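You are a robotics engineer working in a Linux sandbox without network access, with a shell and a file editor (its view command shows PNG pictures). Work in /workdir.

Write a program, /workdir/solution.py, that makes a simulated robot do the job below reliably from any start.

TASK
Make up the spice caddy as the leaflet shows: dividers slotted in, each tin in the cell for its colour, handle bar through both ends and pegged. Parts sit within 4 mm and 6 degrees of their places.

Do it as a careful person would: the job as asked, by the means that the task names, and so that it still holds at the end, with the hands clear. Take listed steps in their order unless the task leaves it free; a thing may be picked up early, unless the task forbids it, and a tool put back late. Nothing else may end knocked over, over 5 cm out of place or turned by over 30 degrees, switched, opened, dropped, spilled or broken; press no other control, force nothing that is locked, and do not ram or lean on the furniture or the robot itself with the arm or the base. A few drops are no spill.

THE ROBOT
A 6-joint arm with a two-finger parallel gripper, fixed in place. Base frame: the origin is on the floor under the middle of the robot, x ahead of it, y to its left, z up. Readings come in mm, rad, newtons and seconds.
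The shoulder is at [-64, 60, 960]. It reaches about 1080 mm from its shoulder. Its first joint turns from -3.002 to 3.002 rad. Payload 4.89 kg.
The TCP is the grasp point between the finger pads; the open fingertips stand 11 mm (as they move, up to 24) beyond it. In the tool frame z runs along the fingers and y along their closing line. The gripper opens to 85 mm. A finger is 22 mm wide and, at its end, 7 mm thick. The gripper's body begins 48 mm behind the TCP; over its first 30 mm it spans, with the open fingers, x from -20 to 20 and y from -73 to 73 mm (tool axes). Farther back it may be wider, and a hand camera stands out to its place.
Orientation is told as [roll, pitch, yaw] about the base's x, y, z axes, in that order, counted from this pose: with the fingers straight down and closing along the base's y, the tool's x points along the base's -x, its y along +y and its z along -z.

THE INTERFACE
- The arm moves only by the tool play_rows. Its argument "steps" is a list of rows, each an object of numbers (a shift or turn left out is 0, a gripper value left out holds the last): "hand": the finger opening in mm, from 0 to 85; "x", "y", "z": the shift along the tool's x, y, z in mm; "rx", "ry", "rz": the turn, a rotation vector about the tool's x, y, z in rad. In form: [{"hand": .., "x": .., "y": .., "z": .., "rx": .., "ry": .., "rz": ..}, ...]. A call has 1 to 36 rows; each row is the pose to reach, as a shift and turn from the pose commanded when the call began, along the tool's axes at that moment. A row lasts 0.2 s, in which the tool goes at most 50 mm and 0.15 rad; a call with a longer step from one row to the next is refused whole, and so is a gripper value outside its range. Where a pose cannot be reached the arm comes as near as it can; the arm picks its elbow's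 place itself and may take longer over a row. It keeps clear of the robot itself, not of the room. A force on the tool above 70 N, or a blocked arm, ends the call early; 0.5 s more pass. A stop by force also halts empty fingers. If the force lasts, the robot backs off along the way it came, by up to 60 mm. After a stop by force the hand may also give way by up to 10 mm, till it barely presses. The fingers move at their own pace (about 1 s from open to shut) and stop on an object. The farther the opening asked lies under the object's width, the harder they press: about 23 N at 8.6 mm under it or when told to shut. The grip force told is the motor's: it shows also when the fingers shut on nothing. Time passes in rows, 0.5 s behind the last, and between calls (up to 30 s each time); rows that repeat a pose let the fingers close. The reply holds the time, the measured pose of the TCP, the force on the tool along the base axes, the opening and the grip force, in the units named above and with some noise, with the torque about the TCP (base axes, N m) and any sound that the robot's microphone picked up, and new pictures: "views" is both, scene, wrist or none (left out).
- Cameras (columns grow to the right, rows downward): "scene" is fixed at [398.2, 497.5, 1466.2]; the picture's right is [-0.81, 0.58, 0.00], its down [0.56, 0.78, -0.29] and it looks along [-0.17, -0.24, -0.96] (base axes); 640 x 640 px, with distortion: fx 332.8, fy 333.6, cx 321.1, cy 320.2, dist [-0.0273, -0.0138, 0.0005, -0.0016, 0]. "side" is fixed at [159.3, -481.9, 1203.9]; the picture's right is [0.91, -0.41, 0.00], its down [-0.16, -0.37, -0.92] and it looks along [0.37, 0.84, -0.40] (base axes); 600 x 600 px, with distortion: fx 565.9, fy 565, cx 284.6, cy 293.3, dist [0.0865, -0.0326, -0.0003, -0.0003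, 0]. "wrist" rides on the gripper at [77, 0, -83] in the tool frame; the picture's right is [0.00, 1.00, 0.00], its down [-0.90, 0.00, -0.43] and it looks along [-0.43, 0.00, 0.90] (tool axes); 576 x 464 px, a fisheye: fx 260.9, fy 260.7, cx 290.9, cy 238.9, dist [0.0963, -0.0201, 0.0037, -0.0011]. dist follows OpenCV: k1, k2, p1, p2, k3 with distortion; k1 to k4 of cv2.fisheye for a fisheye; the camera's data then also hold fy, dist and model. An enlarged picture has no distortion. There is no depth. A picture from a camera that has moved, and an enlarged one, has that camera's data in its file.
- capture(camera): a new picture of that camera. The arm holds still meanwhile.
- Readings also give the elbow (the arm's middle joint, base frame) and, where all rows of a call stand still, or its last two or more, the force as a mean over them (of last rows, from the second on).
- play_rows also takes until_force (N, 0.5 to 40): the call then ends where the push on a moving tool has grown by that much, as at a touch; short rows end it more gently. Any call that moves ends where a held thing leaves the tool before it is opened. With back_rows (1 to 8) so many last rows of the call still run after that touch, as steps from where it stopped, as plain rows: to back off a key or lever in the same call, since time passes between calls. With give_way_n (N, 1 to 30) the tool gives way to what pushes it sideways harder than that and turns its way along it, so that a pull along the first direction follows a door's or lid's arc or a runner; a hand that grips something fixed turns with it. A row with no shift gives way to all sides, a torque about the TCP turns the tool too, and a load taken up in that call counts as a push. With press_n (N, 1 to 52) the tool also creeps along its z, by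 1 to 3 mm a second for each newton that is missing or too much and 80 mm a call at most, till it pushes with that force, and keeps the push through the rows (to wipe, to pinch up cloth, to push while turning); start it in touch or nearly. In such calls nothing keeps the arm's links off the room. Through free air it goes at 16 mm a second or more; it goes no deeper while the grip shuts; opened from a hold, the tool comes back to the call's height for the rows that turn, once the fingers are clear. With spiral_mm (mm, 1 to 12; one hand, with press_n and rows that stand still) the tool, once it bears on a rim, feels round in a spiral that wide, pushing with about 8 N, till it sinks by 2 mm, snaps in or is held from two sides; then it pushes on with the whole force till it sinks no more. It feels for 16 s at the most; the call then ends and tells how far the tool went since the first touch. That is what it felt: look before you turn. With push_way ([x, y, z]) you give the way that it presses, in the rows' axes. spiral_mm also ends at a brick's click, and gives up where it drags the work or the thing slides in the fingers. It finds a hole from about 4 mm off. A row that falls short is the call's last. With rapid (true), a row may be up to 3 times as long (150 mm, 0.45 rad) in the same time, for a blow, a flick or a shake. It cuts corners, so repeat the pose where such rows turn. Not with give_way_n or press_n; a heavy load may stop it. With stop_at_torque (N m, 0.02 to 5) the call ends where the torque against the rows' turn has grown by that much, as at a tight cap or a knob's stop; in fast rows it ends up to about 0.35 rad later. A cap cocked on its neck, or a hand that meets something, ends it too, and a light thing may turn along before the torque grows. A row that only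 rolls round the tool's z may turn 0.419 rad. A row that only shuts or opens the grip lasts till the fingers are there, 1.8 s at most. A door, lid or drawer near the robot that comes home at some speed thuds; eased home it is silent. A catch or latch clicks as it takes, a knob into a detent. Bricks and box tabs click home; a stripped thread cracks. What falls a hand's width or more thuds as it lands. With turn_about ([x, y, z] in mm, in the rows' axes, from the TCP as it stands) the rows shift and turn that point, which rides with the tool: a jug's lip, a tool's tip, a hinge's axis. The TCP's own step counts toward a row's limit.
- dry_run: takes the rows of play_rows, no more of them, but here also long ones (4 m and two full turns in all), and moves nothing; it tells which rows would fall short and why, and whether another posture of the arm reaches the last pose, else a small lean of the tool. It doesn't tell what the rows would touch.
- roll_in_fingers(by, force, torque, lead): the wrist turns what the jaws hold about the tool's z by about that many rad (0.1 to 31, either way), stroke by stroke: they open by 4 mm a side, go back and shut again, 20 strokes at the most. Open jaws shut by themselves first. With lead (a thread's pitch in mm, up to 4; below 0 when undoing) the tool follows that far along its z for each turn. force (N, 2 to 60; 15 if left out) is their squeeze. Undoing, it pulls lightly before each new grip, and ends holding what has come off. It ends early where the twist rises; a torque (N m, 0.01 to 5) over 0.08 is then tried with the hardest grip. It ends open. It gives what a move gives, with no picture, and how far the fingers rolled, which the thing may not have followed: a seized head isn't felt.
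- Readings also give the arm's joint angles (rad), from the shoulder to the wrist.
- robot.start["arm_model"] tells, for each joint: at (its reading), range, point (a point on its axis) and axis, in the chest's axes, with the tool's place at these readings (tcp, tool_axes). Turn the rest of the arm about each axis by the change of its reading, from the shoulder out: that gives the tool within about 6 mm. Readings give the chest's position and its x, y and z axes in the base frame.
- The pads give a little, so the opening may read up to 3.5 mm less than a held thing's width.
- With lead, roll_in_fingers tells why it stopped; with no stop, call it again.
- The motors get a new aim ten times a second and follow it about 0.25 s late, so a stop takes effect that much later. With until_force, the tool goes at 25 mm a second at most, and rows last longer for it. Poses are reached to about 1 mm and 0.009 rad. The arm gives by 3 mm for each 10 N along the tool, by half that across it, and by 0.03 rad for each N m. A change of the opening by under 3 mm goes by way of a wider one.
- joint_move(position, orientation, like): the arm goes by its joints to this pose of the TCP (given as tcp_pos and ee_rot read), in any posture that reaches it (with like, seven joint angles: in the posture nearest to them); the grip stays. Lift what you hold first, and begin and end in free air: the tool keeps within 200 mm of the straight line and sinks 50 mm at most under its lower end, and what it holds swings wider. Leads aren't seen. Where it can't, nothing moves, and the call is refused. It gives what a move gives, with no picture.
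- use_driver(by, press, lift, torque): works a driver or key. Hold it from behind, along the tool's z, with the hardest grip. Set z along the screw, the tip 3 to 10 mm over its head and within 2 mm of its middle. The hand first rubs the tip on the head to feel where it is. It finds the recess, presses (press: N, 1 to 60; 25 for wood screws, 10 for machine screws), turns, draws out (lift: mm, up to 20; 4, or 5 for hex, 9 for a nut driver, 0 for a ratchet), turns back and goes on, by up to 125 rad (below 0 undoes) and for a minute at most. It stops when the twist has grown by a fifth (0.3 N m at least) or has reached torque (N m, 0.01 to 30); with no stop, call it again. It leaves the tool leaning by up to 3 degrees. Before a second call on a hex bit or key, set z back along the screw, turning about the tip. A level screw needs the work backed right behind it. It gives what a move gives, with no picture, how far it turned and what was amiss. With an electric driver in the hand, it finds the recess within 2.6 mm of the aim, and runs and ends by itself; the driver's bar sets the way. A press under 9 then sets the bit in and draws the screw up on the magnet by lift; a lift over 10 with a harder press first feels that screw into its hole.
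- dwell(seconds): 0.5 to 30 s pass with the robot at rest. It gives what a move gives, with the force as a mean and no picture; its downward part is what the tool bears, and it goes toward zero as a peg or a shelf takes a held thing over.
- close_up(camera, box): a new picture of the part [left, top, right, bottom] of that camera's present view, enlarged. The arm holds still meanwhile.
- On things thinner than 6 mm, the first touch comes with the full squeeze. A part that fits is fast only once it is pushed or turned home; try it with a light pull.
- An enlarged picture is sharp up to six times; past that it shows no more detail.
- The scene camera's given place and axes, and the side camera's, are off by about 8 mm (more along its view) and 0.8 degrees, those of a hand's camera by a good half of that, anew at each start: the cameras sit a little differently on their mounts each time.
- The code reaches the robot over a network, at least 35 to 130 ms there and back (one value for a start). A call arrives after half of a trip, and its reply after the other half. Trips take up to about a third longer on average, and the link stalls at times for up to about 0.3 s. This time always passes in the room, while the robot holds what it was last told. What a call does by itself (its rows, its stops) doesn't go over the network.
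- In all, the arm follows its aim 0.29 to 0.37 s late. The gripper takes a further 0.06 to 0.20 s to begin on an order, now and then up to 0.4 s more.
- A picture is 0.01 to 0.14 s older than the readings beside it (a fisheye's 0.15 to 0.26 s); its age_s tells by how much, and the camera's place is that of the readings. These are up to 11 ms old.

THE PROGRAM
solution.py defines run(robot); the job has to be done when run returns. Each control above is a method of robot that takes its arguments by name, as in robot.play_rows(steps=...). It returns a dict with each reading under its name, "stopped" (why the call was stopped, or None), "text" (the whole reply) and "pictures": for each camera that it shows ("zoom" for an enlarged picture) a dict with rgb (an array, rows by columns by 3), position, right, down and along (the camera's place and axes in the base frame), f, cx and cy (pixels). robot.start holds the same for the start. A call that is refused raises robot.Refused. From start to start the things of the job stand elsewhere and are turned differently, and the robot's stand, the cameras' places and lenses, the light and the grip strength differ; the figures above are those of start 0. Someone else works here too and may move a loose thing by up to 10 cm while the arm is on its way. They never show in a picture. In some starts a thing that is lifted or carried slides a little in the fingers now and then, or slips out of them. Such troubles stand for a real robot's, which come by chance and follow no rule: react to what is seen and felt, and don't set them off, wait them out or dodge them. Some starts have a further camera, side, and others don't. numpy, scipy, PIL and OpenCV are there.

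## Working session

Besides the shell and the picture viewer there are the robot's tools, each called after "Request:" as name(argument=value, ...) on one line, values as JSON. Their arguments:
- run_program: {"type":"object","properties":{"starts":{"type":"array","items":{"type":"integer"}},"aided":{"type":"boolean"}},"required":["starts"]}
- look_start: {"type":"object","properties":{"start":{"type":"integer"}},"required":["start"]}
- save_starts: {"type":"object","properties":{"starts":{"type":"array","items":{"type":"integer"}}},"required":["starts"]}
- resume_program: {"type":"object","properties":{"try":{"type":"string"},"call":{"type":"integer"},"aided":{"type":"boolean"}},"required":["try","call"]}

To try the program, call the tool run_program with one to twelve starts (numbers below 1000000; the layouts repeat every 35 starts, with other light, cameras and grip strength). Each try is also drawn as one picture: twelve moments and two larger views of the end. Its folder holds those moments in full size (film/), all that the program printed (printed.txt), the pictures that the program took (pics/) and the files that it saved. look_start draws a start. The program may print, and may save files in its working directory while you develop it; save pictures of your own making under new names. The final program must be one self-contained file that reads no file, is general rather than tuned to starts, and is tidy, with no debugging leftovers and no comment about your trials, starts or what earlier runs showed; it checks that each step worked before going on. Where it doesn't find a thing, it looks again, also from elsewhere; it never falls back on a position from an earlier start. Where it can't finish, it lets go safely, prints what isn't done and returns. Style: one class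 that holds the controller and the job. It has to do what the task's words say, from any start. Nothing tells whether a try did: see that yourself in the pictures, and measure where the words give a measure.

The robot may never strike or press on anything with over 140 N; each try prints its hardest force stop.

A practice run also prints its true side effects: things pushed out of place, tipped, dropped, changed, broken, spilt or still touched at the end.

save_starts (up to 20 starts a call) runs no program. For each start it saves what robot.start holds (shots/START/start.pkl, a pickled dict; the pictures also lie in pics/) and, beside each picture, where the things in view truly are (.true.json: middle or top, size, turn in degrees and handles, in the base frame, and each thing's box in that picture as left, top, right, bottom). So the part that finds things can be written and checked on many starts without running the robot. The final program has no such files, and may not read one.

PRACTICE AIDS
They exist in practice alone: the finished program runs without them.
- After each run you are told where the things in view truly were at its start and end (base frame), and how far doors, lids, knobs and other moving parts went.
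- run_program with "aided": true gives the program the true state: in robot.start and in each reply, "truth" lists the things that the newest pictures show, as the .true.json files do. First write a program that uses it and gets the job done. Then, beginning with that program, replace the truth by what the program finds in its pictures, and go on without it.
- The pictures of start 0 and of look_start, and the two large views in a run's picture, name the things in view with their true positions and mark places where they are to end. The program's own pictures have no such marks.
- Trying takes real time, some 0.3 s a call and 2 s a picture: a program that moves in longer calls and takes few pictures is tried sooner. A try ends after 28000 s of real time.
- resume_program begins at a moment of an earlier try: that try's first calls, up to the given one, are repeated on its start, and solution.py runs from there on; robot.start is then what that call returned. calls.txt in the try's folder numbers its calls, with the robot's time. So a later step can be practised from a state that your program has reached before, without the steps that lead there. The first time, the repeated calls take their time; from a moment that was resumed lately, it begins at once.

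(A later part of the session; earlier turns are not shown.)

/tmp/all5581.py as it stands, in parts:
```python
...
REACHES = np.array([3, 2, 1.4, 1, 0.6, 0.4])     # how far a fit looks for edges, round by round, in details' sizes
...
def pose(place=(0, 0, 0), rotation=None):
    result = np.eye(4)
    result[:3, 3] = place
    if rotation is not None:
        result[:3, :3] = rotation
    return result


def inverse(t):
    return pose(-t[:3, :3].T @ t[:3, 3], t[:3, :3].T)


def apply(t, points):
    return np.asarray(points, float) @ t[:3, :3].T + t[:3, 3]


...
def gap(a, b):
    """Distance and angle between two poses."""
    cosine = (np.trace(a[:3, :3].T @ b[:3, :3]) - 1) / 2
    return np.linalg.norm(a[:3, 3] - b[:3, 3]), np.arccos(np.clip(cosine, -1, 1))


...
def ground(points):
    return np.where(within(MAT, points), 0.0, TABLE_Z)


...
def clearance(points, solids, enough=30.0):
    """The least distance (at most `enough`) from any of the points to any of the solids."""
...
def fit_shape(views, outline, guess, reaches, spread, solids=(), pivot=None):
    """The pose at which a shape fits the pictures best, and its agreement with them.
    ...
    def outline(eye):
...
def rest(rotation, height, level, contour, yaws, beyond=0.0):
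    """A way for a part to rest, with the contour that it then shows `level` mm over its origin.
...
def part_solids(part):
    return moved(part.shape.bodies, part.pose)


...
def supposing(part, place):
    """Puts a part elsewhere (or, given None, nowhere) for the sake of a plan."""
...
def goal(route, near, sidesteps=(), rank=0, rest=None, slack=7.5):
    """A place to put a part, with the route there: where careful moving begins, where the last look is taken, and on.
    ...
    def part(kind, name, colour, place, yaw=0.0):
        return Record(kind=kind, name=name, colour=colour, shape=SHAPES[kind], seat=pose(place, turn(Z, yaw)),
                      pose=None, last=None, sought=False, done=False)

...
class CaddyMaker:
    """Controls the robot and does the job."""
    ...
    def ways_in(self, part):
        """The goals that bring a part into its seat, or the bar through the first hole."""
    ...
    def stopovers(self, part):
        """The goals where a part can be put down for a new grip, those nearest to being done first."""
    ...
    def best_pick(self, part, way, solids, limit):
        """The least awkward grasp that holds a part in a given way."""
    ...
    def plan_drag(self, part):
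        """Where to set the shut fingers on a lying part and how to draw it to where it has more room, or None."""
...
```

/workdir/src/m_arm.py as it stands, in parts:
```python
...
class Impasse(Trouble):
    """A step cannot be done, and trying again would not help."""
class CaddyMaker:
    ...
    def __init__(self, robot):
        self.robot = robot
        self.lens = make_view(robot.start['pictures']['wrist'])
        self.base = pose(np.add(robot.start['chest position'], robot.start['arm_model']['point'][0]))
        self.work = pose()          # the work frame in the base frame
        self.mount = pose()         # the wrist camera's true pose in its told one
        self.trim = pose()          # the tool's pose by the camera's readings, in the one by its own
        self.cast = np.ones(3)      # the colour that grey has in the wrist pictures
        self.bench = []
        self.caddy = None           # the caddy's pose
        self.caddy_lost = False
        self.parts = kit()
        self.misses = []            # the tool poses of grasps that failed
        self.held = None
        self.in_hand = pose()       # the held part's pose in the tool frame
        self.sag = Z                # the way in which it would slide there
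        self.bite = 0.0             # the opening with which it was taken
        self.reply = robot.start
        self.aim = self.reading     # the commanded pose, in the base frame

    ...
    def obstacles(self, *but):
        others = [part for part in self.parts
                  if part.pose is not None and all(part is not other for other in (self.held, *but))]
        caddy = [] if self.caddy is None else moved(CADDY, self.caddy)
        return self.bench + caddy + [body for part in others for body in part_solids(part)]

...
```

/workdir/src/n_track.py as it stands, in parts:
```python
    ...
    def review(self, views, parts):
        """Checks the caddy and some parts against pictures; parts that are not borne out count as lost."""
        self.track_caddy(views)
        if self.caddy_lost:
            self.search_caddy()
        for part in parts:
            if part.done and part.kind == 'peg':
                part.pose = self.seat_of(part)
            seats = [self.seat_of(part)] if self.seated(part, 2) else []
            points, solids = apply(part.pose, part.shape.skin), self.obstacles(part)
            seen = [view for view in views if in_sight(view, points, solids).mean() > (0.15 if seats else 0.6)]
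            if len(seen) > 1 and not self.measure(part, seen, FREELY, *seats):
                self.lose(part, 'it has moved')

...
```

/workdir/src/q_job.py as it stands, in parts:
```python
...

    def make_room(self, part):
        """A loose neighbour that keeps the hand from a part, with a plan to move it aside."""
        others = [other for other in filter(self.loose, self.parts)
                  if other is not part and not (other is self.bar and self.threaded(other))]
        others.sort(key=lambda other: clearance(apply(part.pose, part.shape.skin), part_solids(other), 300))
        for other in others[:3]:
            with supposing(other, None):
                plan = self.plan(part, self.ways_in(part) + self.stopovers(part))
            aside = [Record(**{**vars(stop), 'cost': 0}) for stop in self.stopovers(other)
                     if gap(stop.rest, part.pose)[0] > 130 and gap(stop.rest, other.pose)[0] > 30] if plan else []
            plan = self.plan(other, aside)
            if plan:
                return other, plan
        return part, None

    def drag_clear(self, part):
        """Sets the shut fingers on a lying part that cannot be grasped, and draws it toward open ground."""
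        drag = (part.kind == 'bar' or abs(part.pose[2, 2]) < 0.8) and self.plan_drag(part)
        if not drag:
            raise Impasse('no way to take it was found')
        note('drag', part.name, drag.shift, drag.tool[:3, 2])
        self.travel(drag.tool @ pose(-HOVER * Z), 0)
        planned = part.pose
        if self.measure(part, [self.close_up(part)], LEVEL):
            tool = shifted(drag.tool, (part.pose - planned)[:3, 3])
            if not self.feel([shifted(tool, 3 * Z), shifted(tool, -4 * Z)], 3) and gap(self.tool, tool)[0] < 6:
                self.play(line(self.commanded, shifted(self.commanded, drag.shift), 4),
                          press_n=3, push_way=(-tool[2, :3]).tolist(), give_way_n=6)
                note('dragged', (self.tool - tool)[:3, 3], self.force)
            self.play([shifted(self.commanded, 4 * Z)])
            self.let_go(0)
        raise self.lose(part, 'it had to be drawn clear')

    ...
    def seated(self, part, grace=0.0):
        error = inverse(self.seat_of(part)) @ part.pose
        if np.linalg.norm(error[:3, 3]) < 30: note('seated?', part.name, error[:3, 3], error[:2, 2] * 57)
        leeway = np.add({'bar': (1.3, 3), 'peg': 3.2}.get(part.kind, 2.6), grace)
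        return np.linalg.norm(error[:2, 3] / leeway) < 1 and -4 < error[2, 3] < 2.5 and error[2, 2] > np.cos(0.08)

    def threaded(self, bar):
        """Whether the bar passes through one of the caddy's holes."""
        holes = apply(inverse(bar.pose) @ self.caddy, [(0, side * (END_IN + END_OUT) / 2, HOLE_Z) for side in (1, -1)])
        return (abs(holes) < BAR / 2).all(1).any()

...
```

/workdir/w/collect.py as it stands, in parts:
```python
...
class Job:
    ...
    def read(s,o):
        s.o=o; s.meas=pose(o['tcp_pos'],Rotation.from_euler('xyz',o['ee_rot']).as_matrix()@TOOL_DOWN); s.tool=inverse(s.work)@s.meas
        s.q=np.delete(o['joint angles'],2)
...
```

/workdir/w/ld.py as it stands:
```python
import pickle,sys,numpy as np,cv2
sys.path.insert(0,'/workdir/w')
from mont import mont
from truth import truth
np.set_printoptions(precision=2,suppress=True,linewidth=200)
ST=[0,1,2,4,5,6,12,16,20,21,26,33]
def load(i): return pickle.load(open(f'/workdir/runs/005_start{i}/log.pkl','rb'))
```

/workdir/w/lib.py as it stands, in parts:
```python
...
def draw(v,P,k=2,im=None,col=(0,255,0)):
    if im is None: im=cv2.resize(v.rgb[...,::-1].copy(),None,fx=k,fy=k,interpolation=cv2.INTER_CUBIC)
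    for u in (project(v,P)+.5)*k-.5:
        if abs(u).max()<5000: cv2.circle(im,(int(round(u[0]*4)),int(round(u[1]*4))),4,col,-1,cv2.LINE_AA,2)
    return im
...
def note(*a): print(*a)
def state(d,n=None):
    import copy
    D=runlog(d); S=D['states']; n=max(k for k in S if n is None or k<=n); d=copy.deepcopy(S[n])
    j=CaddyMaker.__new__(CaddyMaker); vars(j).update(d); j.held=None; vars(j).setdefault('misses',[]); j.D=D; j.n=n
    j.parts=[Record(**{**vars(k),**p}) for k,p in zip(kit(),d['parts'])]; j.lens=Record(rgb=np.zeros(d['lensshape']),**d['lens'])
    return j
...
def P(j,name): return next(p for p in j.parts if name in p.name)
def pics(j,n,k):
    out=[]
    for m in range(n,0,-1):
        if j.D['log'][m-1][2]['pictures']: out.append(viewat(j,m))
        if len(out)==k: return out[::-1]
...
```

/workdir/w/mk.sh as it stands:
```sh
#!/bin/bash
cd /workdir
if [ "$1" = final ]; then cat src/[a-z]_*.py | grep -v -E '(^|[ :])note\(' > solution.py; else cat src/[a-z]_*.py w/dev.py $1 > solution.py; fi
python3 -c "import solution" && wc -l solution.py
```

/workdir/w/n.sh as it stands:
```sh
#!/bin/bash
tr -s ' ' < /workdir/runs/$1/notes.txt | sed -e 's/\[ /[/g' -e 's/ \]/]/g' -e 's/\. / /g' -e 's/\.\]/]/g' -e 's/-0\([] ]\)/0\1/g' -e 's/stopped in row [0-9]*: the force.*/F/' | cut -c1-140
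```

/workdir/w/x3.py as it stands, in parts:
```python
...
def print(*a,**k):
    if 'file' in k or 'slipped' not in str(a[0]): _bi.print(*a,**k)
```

```bash
cd /workdir; python3 - <<'E'
p='src/q_job.py'; s=open(p).read()
old=s[s.index("    def make_room(self, part):"):s.index("        note('drag', part.name")]
new='''    def make_room(self, part):
        """A loose neighbour that keeps the hand from a part, with a plan to move it aside."""
        def out_of_the_way(place):
            with supposing(other, place):
                return self.best_pick(part, plan.pick.way, self.obstacles(part), plan.pick.cost + 2).tool is not None

        others = [other for other in filter(self.loose, self.parts)
                  if other is not part and not (other is self.bar and self.threaded(other))]
        others.sort(key=lambda other: clearance(apply(part.pose, part.shape.skin), part_solids(other), 300))
        for other in others[:3]:
            with supposing(other, None):
                plan = self.plan(part, self.ways_in(part) + self.stopovers(part))
            aside = [Record(**{**vars(stop), 'cost': 0}) for stop in self.stopovers(other)
                     if gap(stop.rest, other.pose)[0] > 30 and out_of_the_way(stop.rest)] if plan else []
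            plan = self.plan(other, aside)
            if plan:
                return other, plan
        return part, None

    def drag_clear(self, part):
        """Sets the shut fingers on a lying part that cannot be grasped, and draws it toward open ground."""
        stuck = sum(gap(place, part.pose)[0] < 5 for place in self.drags) > 2
        drag = not stuck and (part.kind == 'bar' or abs(part.pose[2, 2]) < 0.8) and self.plan_drag(part)
        if not drag:
            raise Impasse('no way to take it was found')
        self.drags.append(part.pose)
'''
s=s.replace(old,new)
s=s.replace("3) and gap(self.tool, tool)[0] < 6:","3) and gap(self.tool, tool)[0] < 11:")
s=s.replace("""        return np.linalg.norm(error[:2, 3] / leeway) < 1 and -4 < error[2, 3] < 2.5 and error[2, 2] > np.cos(0.08)
""","""        lean = 0.16 if part.kind == 'peg' else 0.08     # a peg's head hardly shows it, and its hole keeps it upright
        return np.linalg.norm(error[:2, 3] / leeway) < 1 and -4 < error[2, 3] < 2.5 and error[2, 2] > np.cos(lean)
""")
open(p,'w').write(s)
p='src/m_arm.py'; s=open(p).read()
s=s.replace("""        self.held = None
        self.in_hand""","""        self.drags = []             # the poses from which parts were to be drawn clear
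        self.held = None
        self.in_hand""")
open(p,'w').write(s)
p='src/n_track.py'; s=open(p).read()
s=s.replace("if part.done and part.kind == 'peg':","if part.kind == 'peg' and (part.done or self.seated(part, 3)):")
open(p,'w').write(s)
E
sed -i "s/vars(j).setdefault('misses',\[\]);/vars(j).setdefault('misses',[]); vars(j).setdefault('drags',[]);/" w/lib.py
cat w/resume.py; cat w/dev.py; grep -h "seated? .* peg" runs/05[01]*/notes.txt runs/044*/notes.txt | tr -s ' ' | sed 's/\[ /[/g' | awk '{print $7}' | tr -d ']' | sort -n | awk '{a[NR]=$1} END{print a[1],a[2],a[3],a[4],a[5],a[6],a[7],a[8],a[int(NR/2)],NR}'
```

```text
import sys,pickle,zlib,base64,os
D=pickle.load(open(f'/workdir/runs/{sys.argv[1]}/log.pkl','rb')); n=max(k for k in D['states'] if k<=int(sys.argv[2]))
open('/tmp/res.py','w').write('_RESUME=%r\n'%base64.b64encode(zlib.compress(pickle.dumps(D['states'][n])))+(open(sys.argv[3]).read() if len(sys.argv)>3 else ''))
os.system('/workdir/w/mk.sh /tmp/res.py'); print('resume at call',n)

import pickle as _pk, time as _tm, traceback as _tb, copy as _cp, base64 as _b64, zlib as _zl
np.set_printoptions(precision=1,suppress=True,linewidth=200)
def six(t): return np.r_[t[:3,3],rotvec(t[:3,:3])*1000]
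_LOG=[]; _F=[None]; _ST={}; _RESUME=None
def note(*a):
    print(f'[{len(_LOG)}]',*a,file=_F[0],flush=True)
def _strip(o): return dict(o,pictures={k:{a:b for a,b in c.items() if a!='rgb'} for k,c in (o.get('pictures') or {}).items()})
def _snap(j):
    d={k:v for k,v in vars(j).items() if k not in ('robot','parts','held','reply','lens','get_bearings')}
    d['parts']=[{k:v for k,v in vars(p).items() if k!='shape'} for p in j.parts]; d['reply']=_strip(j.reply)
    d['lens']={k:v for k,v in vars(j.lens).items() if k not in ('rgb','lab','usable')}; d['lensshape']=j.lens.rgb.shape
    return _cp.deepcopy(d)
def _restore(d,robot):
    j=CaddyMaker.__new__(CaddyMaker); d=_cp.deepcopy(d); vars(j).update(d); j.robot=robot; j.held=None; vars(j).setdefault('misses',[])
    j.parts=[Record(**{**vars(k),**p}) for k,p in zip(kit(),d['parts'])]; j.lens=Record(rgb=np.zeros(d['lensshape']),**d['lens'])
    return j
_adv=CaddyMaker.advance
def _advance(self,part,*a,**k):
    _ST[len(_LOG)]=_snap(self); return _adv(self,part,*a,**k)
CaddyMaker.advance=_advance
class Logged:
    def __init__(s,robot): s.r=robot; s.start=robot.start; s.Refused=robot.Refused
    def __getattr__(s,name):
        def call(**kw):
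            o=getattr(s.r,name)(**kw)
            _LOG.append((name,kw,_strip(o)))
            return o
        return call
_run=run
def run(robot):
    _F[0]=open('notes.txt','w'); t=_tm.time()
    try:
        if _RESUME:
            j=_restore(_pk.loads(_zl.decompress(_b64.b64decode(_RESUME))),Logged(robot)); j.reply=robot.start; j.aim=j.aim if gap(j.aim,j.reading)[0]<2 else j.reading; j.get_bearings=lambda:None; j.work_through()
        else: _run(Logged(robot))
    except Exception: note(_tb.format_exc()[-600:]); print(_tb.format_exc().strip().split("\n")[-1])
    finally: _pk.dump(dict(start=robot.start,log=_LOG,states=_ST),open('log.pkl','wb'))
    print('calls',len(_LOG),'real',round(_tm.time()-t),'cpu',round(_tm.process_time()))

_se=CaddyMaker.search
def _search(self,part):
    _ST[len(_LOG)]=_snap(self); note('search',part.name,part.last); return _se(self,part)
CaddyMaker.search=_search
-3.8 -2.3 -2.3 -2.1 -2. -2. -2. -2. 0. 155
```

```bash
cd /workdir; sed -i 's/ and -4 < error\[2, 3\] < 2.5/ and -6 < error[2, 3] < 2.5/' src/q_job.py
sed -i "s/vars(j).setdefault('misses',\[\])$/vars(j).setdefault('misses',[]); vars(j).setdefault('drags',[])/" w/dev.py
cat > w/x5.py <<'E'

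_fi=CaddyMaker.fit_in
def _fit_in(self,part):
    if part.kind=='tin': raise Impasse('test over')
    return _fi(self,part)
CaddyMaker.fit_in=_fit_in
E
cd w; cat > t81.py <<'E'
from lib import *
j=state('051_start253',137); p=P(j,'long'); t=time.time(); o,pl=j.make_room(p); print(o.name,pl and pl.goal.rest[:3,3],time.time()-t)
E
python3 t81.py; python3 resume.py 051_start253 137 x5.py; sed -n '135,139p' ../runs/051_start253/calls.txt | cut -c1-120
```

```text
handle bar [-245.    0.   -2.] 3.817330837249756
2062 solution.py
resume at call 137
135 282.8 s close_up
136 287.8 s play_rows
137 287.9 s close_up
138 320.9 s play_rows
139 321.0 s close_up
```

Request:
resume_program(try="051_start253", call=137, aided=true)

```text
start 253: the program ran to its end; ended at 932 s after 220 calls; force stops 0; side effects: none; picture: runs/052_start253/film.png
truly, at the start (base frame, mm): short divider middle [630.0, 52.0, 768.0], turned 0.0 degrees; short divider middle [630.0, 98.0, 768.0], turned 0.0 degrees; short divider middle [630.0, -392.0, 768.0], turned 0.0 degrees; short divider middle [630.0, -438.0, 768.0], turned 0.0 degrees; long divider middle [640.0, -170.0, 768.0], turned -90.0 degrees; black spice tin middle [927.0, 81.0, 780.0], turned -103.0 degrees; green spice tin middle [777.0, -513.0, 790.0], turned -66.0 degrees; pink spice tin middle [840.0, 48.0, 790.0], turned -85.0 degrees; white spice tin middle [516.0, -490.0, 780.0], turned -14.0 degrees; blue spice tin middle [944.0, -445.0, 780.0], turned 8.0 degrees; red spice tin middle [830.0, -420.0, 790.0], turned -98.0 degrees; yellow spice tin middle [514.0, 96.0, 780.0], turned 174.0 degrees; purple spice tin middle [615.0, -559.0, 780.0], turned 157.0 degrees; orange spice tin middle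 [750.0, 225.0, 780.0], turned -95.0 degrees; teal spice tin middle [697.0, 156.0, 790.0], turned 67.0 degrees; handle bar middle [588.0, -170.0, 768.0], turned -90.0 degrees
truly, at the end (base frame, mm): short divider middle [760.0, -141.0, 786.0], turned 0.0 degrees; short divider middle [760.0, -83.0, 786.0], turned 0.0 degrees; short divider middle [760.0, -257.0, 786.0], turned 0.0 degrees; short divider middle [760.0, -199.0, 786.0], turned 0.0 degrees; long divider middle [760.0, -171.0, 786.0], turned 90.0 degrees; black spice tin middle [927.0, 81.0, 780.0], turned -103.0 degrees; green spice tin middle [777.0, -513.0, 790.0], turned -66.0 degrees; pink spice tin middle [840.0, 48.0, 790.0], turned -85.0 degrees; white spice tin middle [516.0, -490.0, 780.0], turned -14.0 degrees; blue spice tin middle [944.0, -445.0, 780.0], turned 8.0 degrees; red spice tin middle [830.0, -420.0, 790.0], turned -98.0 degrees; yellow spice tin middle [514.0, 96.0, 780.0], turned 174.0 degrees; purple spice tin middle [615.0, -559.0, 780.0], turned 157.0 degrees; orange spice tin middle [750.0, 225.0, 780.0], turned -95.0 degrees; teal spice tin middle [697.0, 156.0, 790.0], turned 67.0 degrees; handle bar middle [515.0, -169.0, 748.0], turned -90.0 degrees
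long divider: it slipped out of the fingers
long divider: it is not where it was put
long divider: the fingers did not close on it as planned
Stopped: test over
Not in place: black tin, green tin, pink tin, white tin, blue tin, red tin, yellow tin, purple tin, orange tin, teal tin, handle bar, right peg, left peg
calls 220 real 1232 cpu 431
```

```bash
cd /workdir; w/n.sh 052_start253 | grep -v -E "in hand|loose|caddy|peg|tin|short div" | head -90
```

```text
[12] plan handle bar 7.6 hold [24 0 22.3 0 0 0] 32 to 1 [-245 0 -2]
[14] measure handle bar [-0.1 0 -0.2] [0.2 0 0.1] 0.92 1
[16] grasp handle bar [-0.3 -0.3 -0.2 -0.8 -0.9 -3.1] 15.9 [-0.1 0.8 0.3]
[20] guide [0.5 0.4 -0.2 -2.4 3.1 2.4] [-0.3 -0.4 -0.4] True
[22] guide [-0.5 -0.4 -1.7 -2.6 -0.5 2.3] [-1.7 1.5 4.3] True
[25] measure handle bar [-0.7 0 -0.3] [2.5 -0.4 3.2] 0.94 1
[25] plan long divider 13.3 hold [4.8 13.2 -7.4 -2000.1 382.2 -651.7] 49.85968850966158 to 2 [-166.5 -268 146.5]
[27] measure long divider [-1 -0.3 0.2] [-0.3 1.6 -4.3] 0.81 1
[29] grasp long divider [-0.4 -0.1 -0.3 0.7 0.2 -1.2] 34.1 [0.9 -0.1 0.3]
[32] lose long divider it slipped out of the fingers
[32] TROUBLE long divider it slipped out of the fingers
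[32] search long divider [-140.8 0.4 19.5]
[38] measure handle bar [-0.2 0.6 0.4] [0.6 8.2 -1] 0.96 3
[38] found long divider [-150.4 58.6 19.5] [0 0 -1] 0.85 0.16 1
[38] plan long divider 13.4 hold [20.8 0 -21.5 3043.9 0 777.2] 21 to 2 [-166.5 -222 146.5]
[40] measure long divider [0.3 0.6 0.1] [1.9 0.1 0.2] 0.89 1
[42] grasp long divider [-0.7 0.1 -0.6 0 -2.5 -2.5] 4.8 [-0.2 -0.7 -0.2]
[46] guide [25.7 0 -0.7 -1.4 4 1.3] [0.4 0.1 -0.1] False
[47] guide [25.6 -0.8 0.4 -0.3 -1 -3] [-0.2 -0.3 0.5] False
[49] guide [45.9 -0.1 -0.8 -3.2 -1.6 -1.8] [-0.1 -0.6 1.4] False
[50] guide [45.9 -0.4 -0.7 -2.9 -1.6 -2.8] [0.6 -0.6 1.6] False
[53] guide [25.5 0 0.1 -3.3 -2.4 -0.7] [0.7 0.1 1.4] False
[54] guide [25.5 0 0.4 -3.1 -2.4 -1.7] [-0.9 0.9 2.3] False
[56] guide [45.8 0.7 0 -2 0.1 0.7] [-0.3 0.1 1.6] False
[57] guide [45.8 0.9 0.3 -2 -0.9 0.7] [0.1 -0.3 1.1] False
[60] guide [25.8 0.6 0.4 -2.6 -1.5 -5.4] [-0.4 1 0] False
[61] guide [25.8 -0.5 -0.3 -2.3 -0.4 -6.3] [-0.5 0.9 1] False
[63] guide [45.4 -1.6 -0.7 -1.7 1 -3.4] [-0.9 -1 2] False
[64] guide [45.4 -1.7 -0.5 -1 3.1 -6.3] [0.9 -0.5 2.2] False
[67] guide [25.6 -0.7 0 0.3 -2 3] [-0.1 0.6 1.6] False
[68] guide [25.3 -0.2 0.3 -1.7 0 3] [0.5 0 1.4] False
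[70] guide [45.9 2.3 -0.1 -1.4 -0.1 6.1] [-0.6 0.2 2] False
[71] guide [45.9 2.8 0.3 0.1 -2.1 8.1] [0.5 0.2 1.8] False
[74] guide [26.3 0.5 0.3 -0.3 0.8 -8.3] [0.2 0.2 0.9] False
[75] guide [26.1 -0.2 -0.1 -0.2 -0.2 -8.8] [-0.5 0.1 1.7] False
[77] guide [45.8 -3.3 -0.4 0.2 2.4 -16.2] [-0.6 -0.3 1] False
[78] guide [45.8 -2.6 -0.2 -0.3 2.2 -10.4] [1.2 -0.5 0.6] False
[81] guide [25.9 -1.3 0.4 4.1 -3.7 11.1] [0 0.6 0.2] False
[82] guide [25.8 -0.3 0.2 3.9 -1.8 8.1] [-0.2 0.1 1.3] False
[84] guide [45.6 4.8 0.5 3.8 1.7 16] [-0.7 1.3 1.9] False
[85] guide [45.3 4.8 0.2 3.2 2.7 14.6] [0.5 1.7 1.5] False
[88] guide [25.6 1.7 0 0.1 -0.2 -7.5] [-0.6 -1.1 -0.1] False
[89] guide [25.5 -0.2 -0.2 -1.1 2.9 -10.8] [0.7 -1 0.9] False
[91] guide [45.6 -4.9 -0.4 3.3 1.8 -20.1] [-0.7 -1.2 1.6] False
[92] guide [45.6 -5.1 -0.5 5.3 1.8 -20.1] [0.1 -0.5 1.5] False
[99] measure long divider [-2.5 1.5 -1.1] [-11.8 20.9 -8.9] 0.28 3
[99] lose long divider it is not where it was put
[99] TROUBLE long divider it is not where it was put
[99] search long divider [-166.5 -222 146.5]
[117] measure handle bar [0.2 0.3 0.5] [-1.2 17.5 1.2] 0.98 2
[141] found long divider [-276.5 -60.6 -7.6] [0.1 0 1] 0.68 0.16 2
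[141] plan long divider 9.7 hold [0 0 23.3 0 0 0] 13 to 0 [0 0.1 36.2]
[143] measure long divider [0.6 -2.1 0] [-0.3 0.2 -2.7] 0.56 1
[145] grasp long divider [0.6 -0.2 -0.7 2.1 -2.4 -2] 0.0 [0 -0.4 -0.6]
[148] lose long divider the fingers did not close on it as planned
[148] TROUBLE long divider the fingers did not close on it as planned
[148] search long divider [-275.9 -62.7 -7.6]
[160] measure handle bar [0.4 -0.2 -0.9] [0 -62.3 -0.6] 0.94 3
[166] measure handle bar [0.4 0 1.1] [3.4 -53 -0.3] 0.81 2
[172] measure handle bar [-0.9 -0.1 -1.2] [-2.6 93.3 0] 0.96 2
[172] found long divider [-153.3 -69.9 9.9] [1 -0.1 -0.1] 0.91 0.16 1
[172] plan long divider 6.4 hold [-19.7 -23.7 0 1513.9 -493.3 -493.3] 52.0 to 2 [-166.5 -268 146.5]
[174] measure long divider [-0.2 -0.3 0.2] [-3.5 -0.2 -0.7] 0.9 1
[176] grasp long divider [-0.5 0.1 -0.2 5.9 1.2 1.1] 36.1 [-0.2 0.7 1.6]
[181] guide [-0.5 -1.1 0.3 -3.3 2.6 3] [0 1 0.2] True
[183] guide [-13.1 0.1 -0.5 -1.6 4.6 6.5] [0 -0.4 1.2] False
[184] guide [-13 -0.1 -0.4 -3.6 1.7 -0.6] [0.8 0 1.4] False
[187] guide [-0.4 0.9 0.2 -3.9 3.7 0.6] [0.8 -0.8 -0.6] True
[189] guide [-0.7 -0.2 -0.2 -0.3 1.3 -0.4] [1.3 0.3 0.6] False
[192] measure long divider [0.8 -1.7 0.3] [0.9 0.7 -0.7] 0.86 1
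[192] plan long divider 3.4 hold [5.8 0 22 0 420 0] 21 to 0 [0.3 0 36.1]
[194] measure long divider [0.9 2.1 0] [-0.6 0.3 -1.3] 0.84 1
[196] grasp long divider [0.1 -0.5 0.2 -1.4 -0.3 1.2] 4.7 [-0.6 -0.2 0.2]
[201] guide [-0.4 -0.4 0.1 0.6 3.1 -4.2] [-0.1 -0.1 0.2] True
[204] guide [0.6 -0.1 1.3 -3.5 -5.4 0.1] [-1.3 4 9.2] True
[207] measure long divider [-0.3 -0.6 0.3] [-4.4 9.8 -0.5] 0.97 1
[207] seated? long divider [-0.6 0.3 0.3] [0.3 -0.6]
[219] seated? long divider [-0.6 0.3 0.3] [0.3 -0.6]
[219] measure long divider [-0.1 -0.1 0] [6.3 -6.8 0.4] 0.94 6
[219] seated? long divider [-0.7 0.3 0.3] [-0.1 -0.2]
[219] STOPPED Traceback (most recent call last):
 File "solution.py", line 2002, in work_through
 task()
 ~~~~^^
 File "solution.py", line 1983, in make_up
 self.fit_in(part)
 ~~~~~~~~~~~^^^^^^
 File "solution.py", line 2060, in _fit_in
 ^^^^^^^^^^^^^^^^^^^^^^^^^^
<run_path>.Impasse: test over
```

```bash
cd /workdir/w; cat > t82.py <<'E'
from lib import *
j=state('052_start253',38); p=P(j,'long'); V=pics(j,40,4); T=[]
for v in V:
    o=p.shape.outline(apply(inverse(p.pose),v.pose[:3,3])); T.append(cv2.resize(draw(v,apply(p.pose,o[:,:3]),1),(480,480),interpolation=cv2.INTER_AREA))
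for n in (48,52):
    T.append(cv2.resize(pics(j,n,1)[0].rgb[...,::-1],(480,480)))
cv2.imwrite('m.png',np.vstack([np.hstack(T[:3]),np.hstack(T[3:])]))
print(j.D['log'][45][2]['stopped'], j.D['log'][48][2]['stopped'])
for m in (37,39):
  for t in j.D['log'][m][2].get('truth',[]):
    if 'long' in str(t): print(t, j.work[:3,3])
S=j.obstacles(p)
for d in (-58,-45,-30,0,30,45,58):
    q,f=fit_shape(V[:3],p.shape.outline,p.pose@pose(d*X),2.5*REACHES,[5,5,5,.1,.1,.1],S); print(d,q[:3,3],round(f,2))
E
python3 t82.py
```

```text
stopped in row 3: the force on the tool changed by as much as was asked; the commanded pose now lies on the row's line, as far along as the tool got stopped in row 2: the force on the tool changed by as much as was asked; the commanded pose now lies on the row's line, as far along as the tool got
{'name': 'long divider', 'centre': [610.0, -111.0, 768.0], 'size': [293.0, 5.0, 36.0], 'yaw': -87.0, 'tilt': 180, 'foot_top_z': [750.0, 786.0]} [ 761.  -168.5  748.1]
{'name': 'long divider', 'centre': [610.0, -111.0, 768.0], 'size': [293.0, 5.0, 36.0], 'yaw': -87.0, 'tilt': 180, 'foot_top_z': [750.0, 786.0]} [ 761.  -168.5  748.1]
-58 [-147.4    2.7   19.4] 0.66
-45 [-147.8    9.7   19.8] 0.62
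-30 [-148.6   25.    19.5] 0.64
0 [-150.5   59.4   19.1] 0.85
30 [-152.    89.6   19.7] 0.73
45 [-152.9  107.2   19.8] 0.74
58 [-153.5  117.3   19.5] 0.77
```

View /workdir/w/m.png

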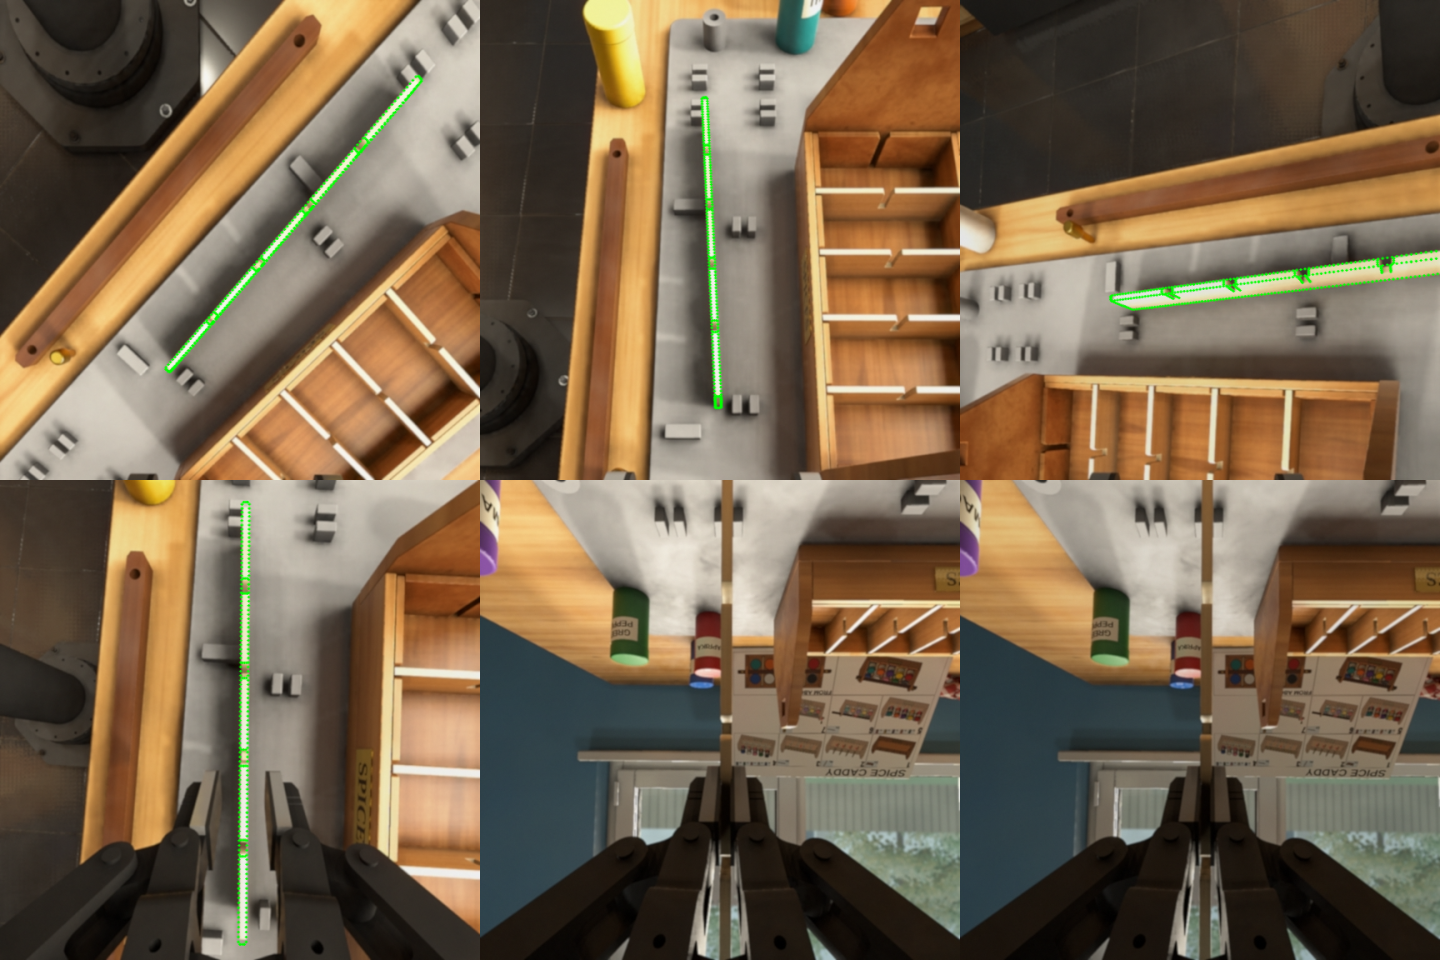

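```bash
cd /workdir; w/mk.sh final; awk 'length>120{print FILENAME": "FNR}' solution.py; grep -n -E "note|_tb|pickle|open\(" solution.py; cp -r src /tmp/src_f1; cp solution.py /tmp/final1.py
```

```text
1993 solution.py
```

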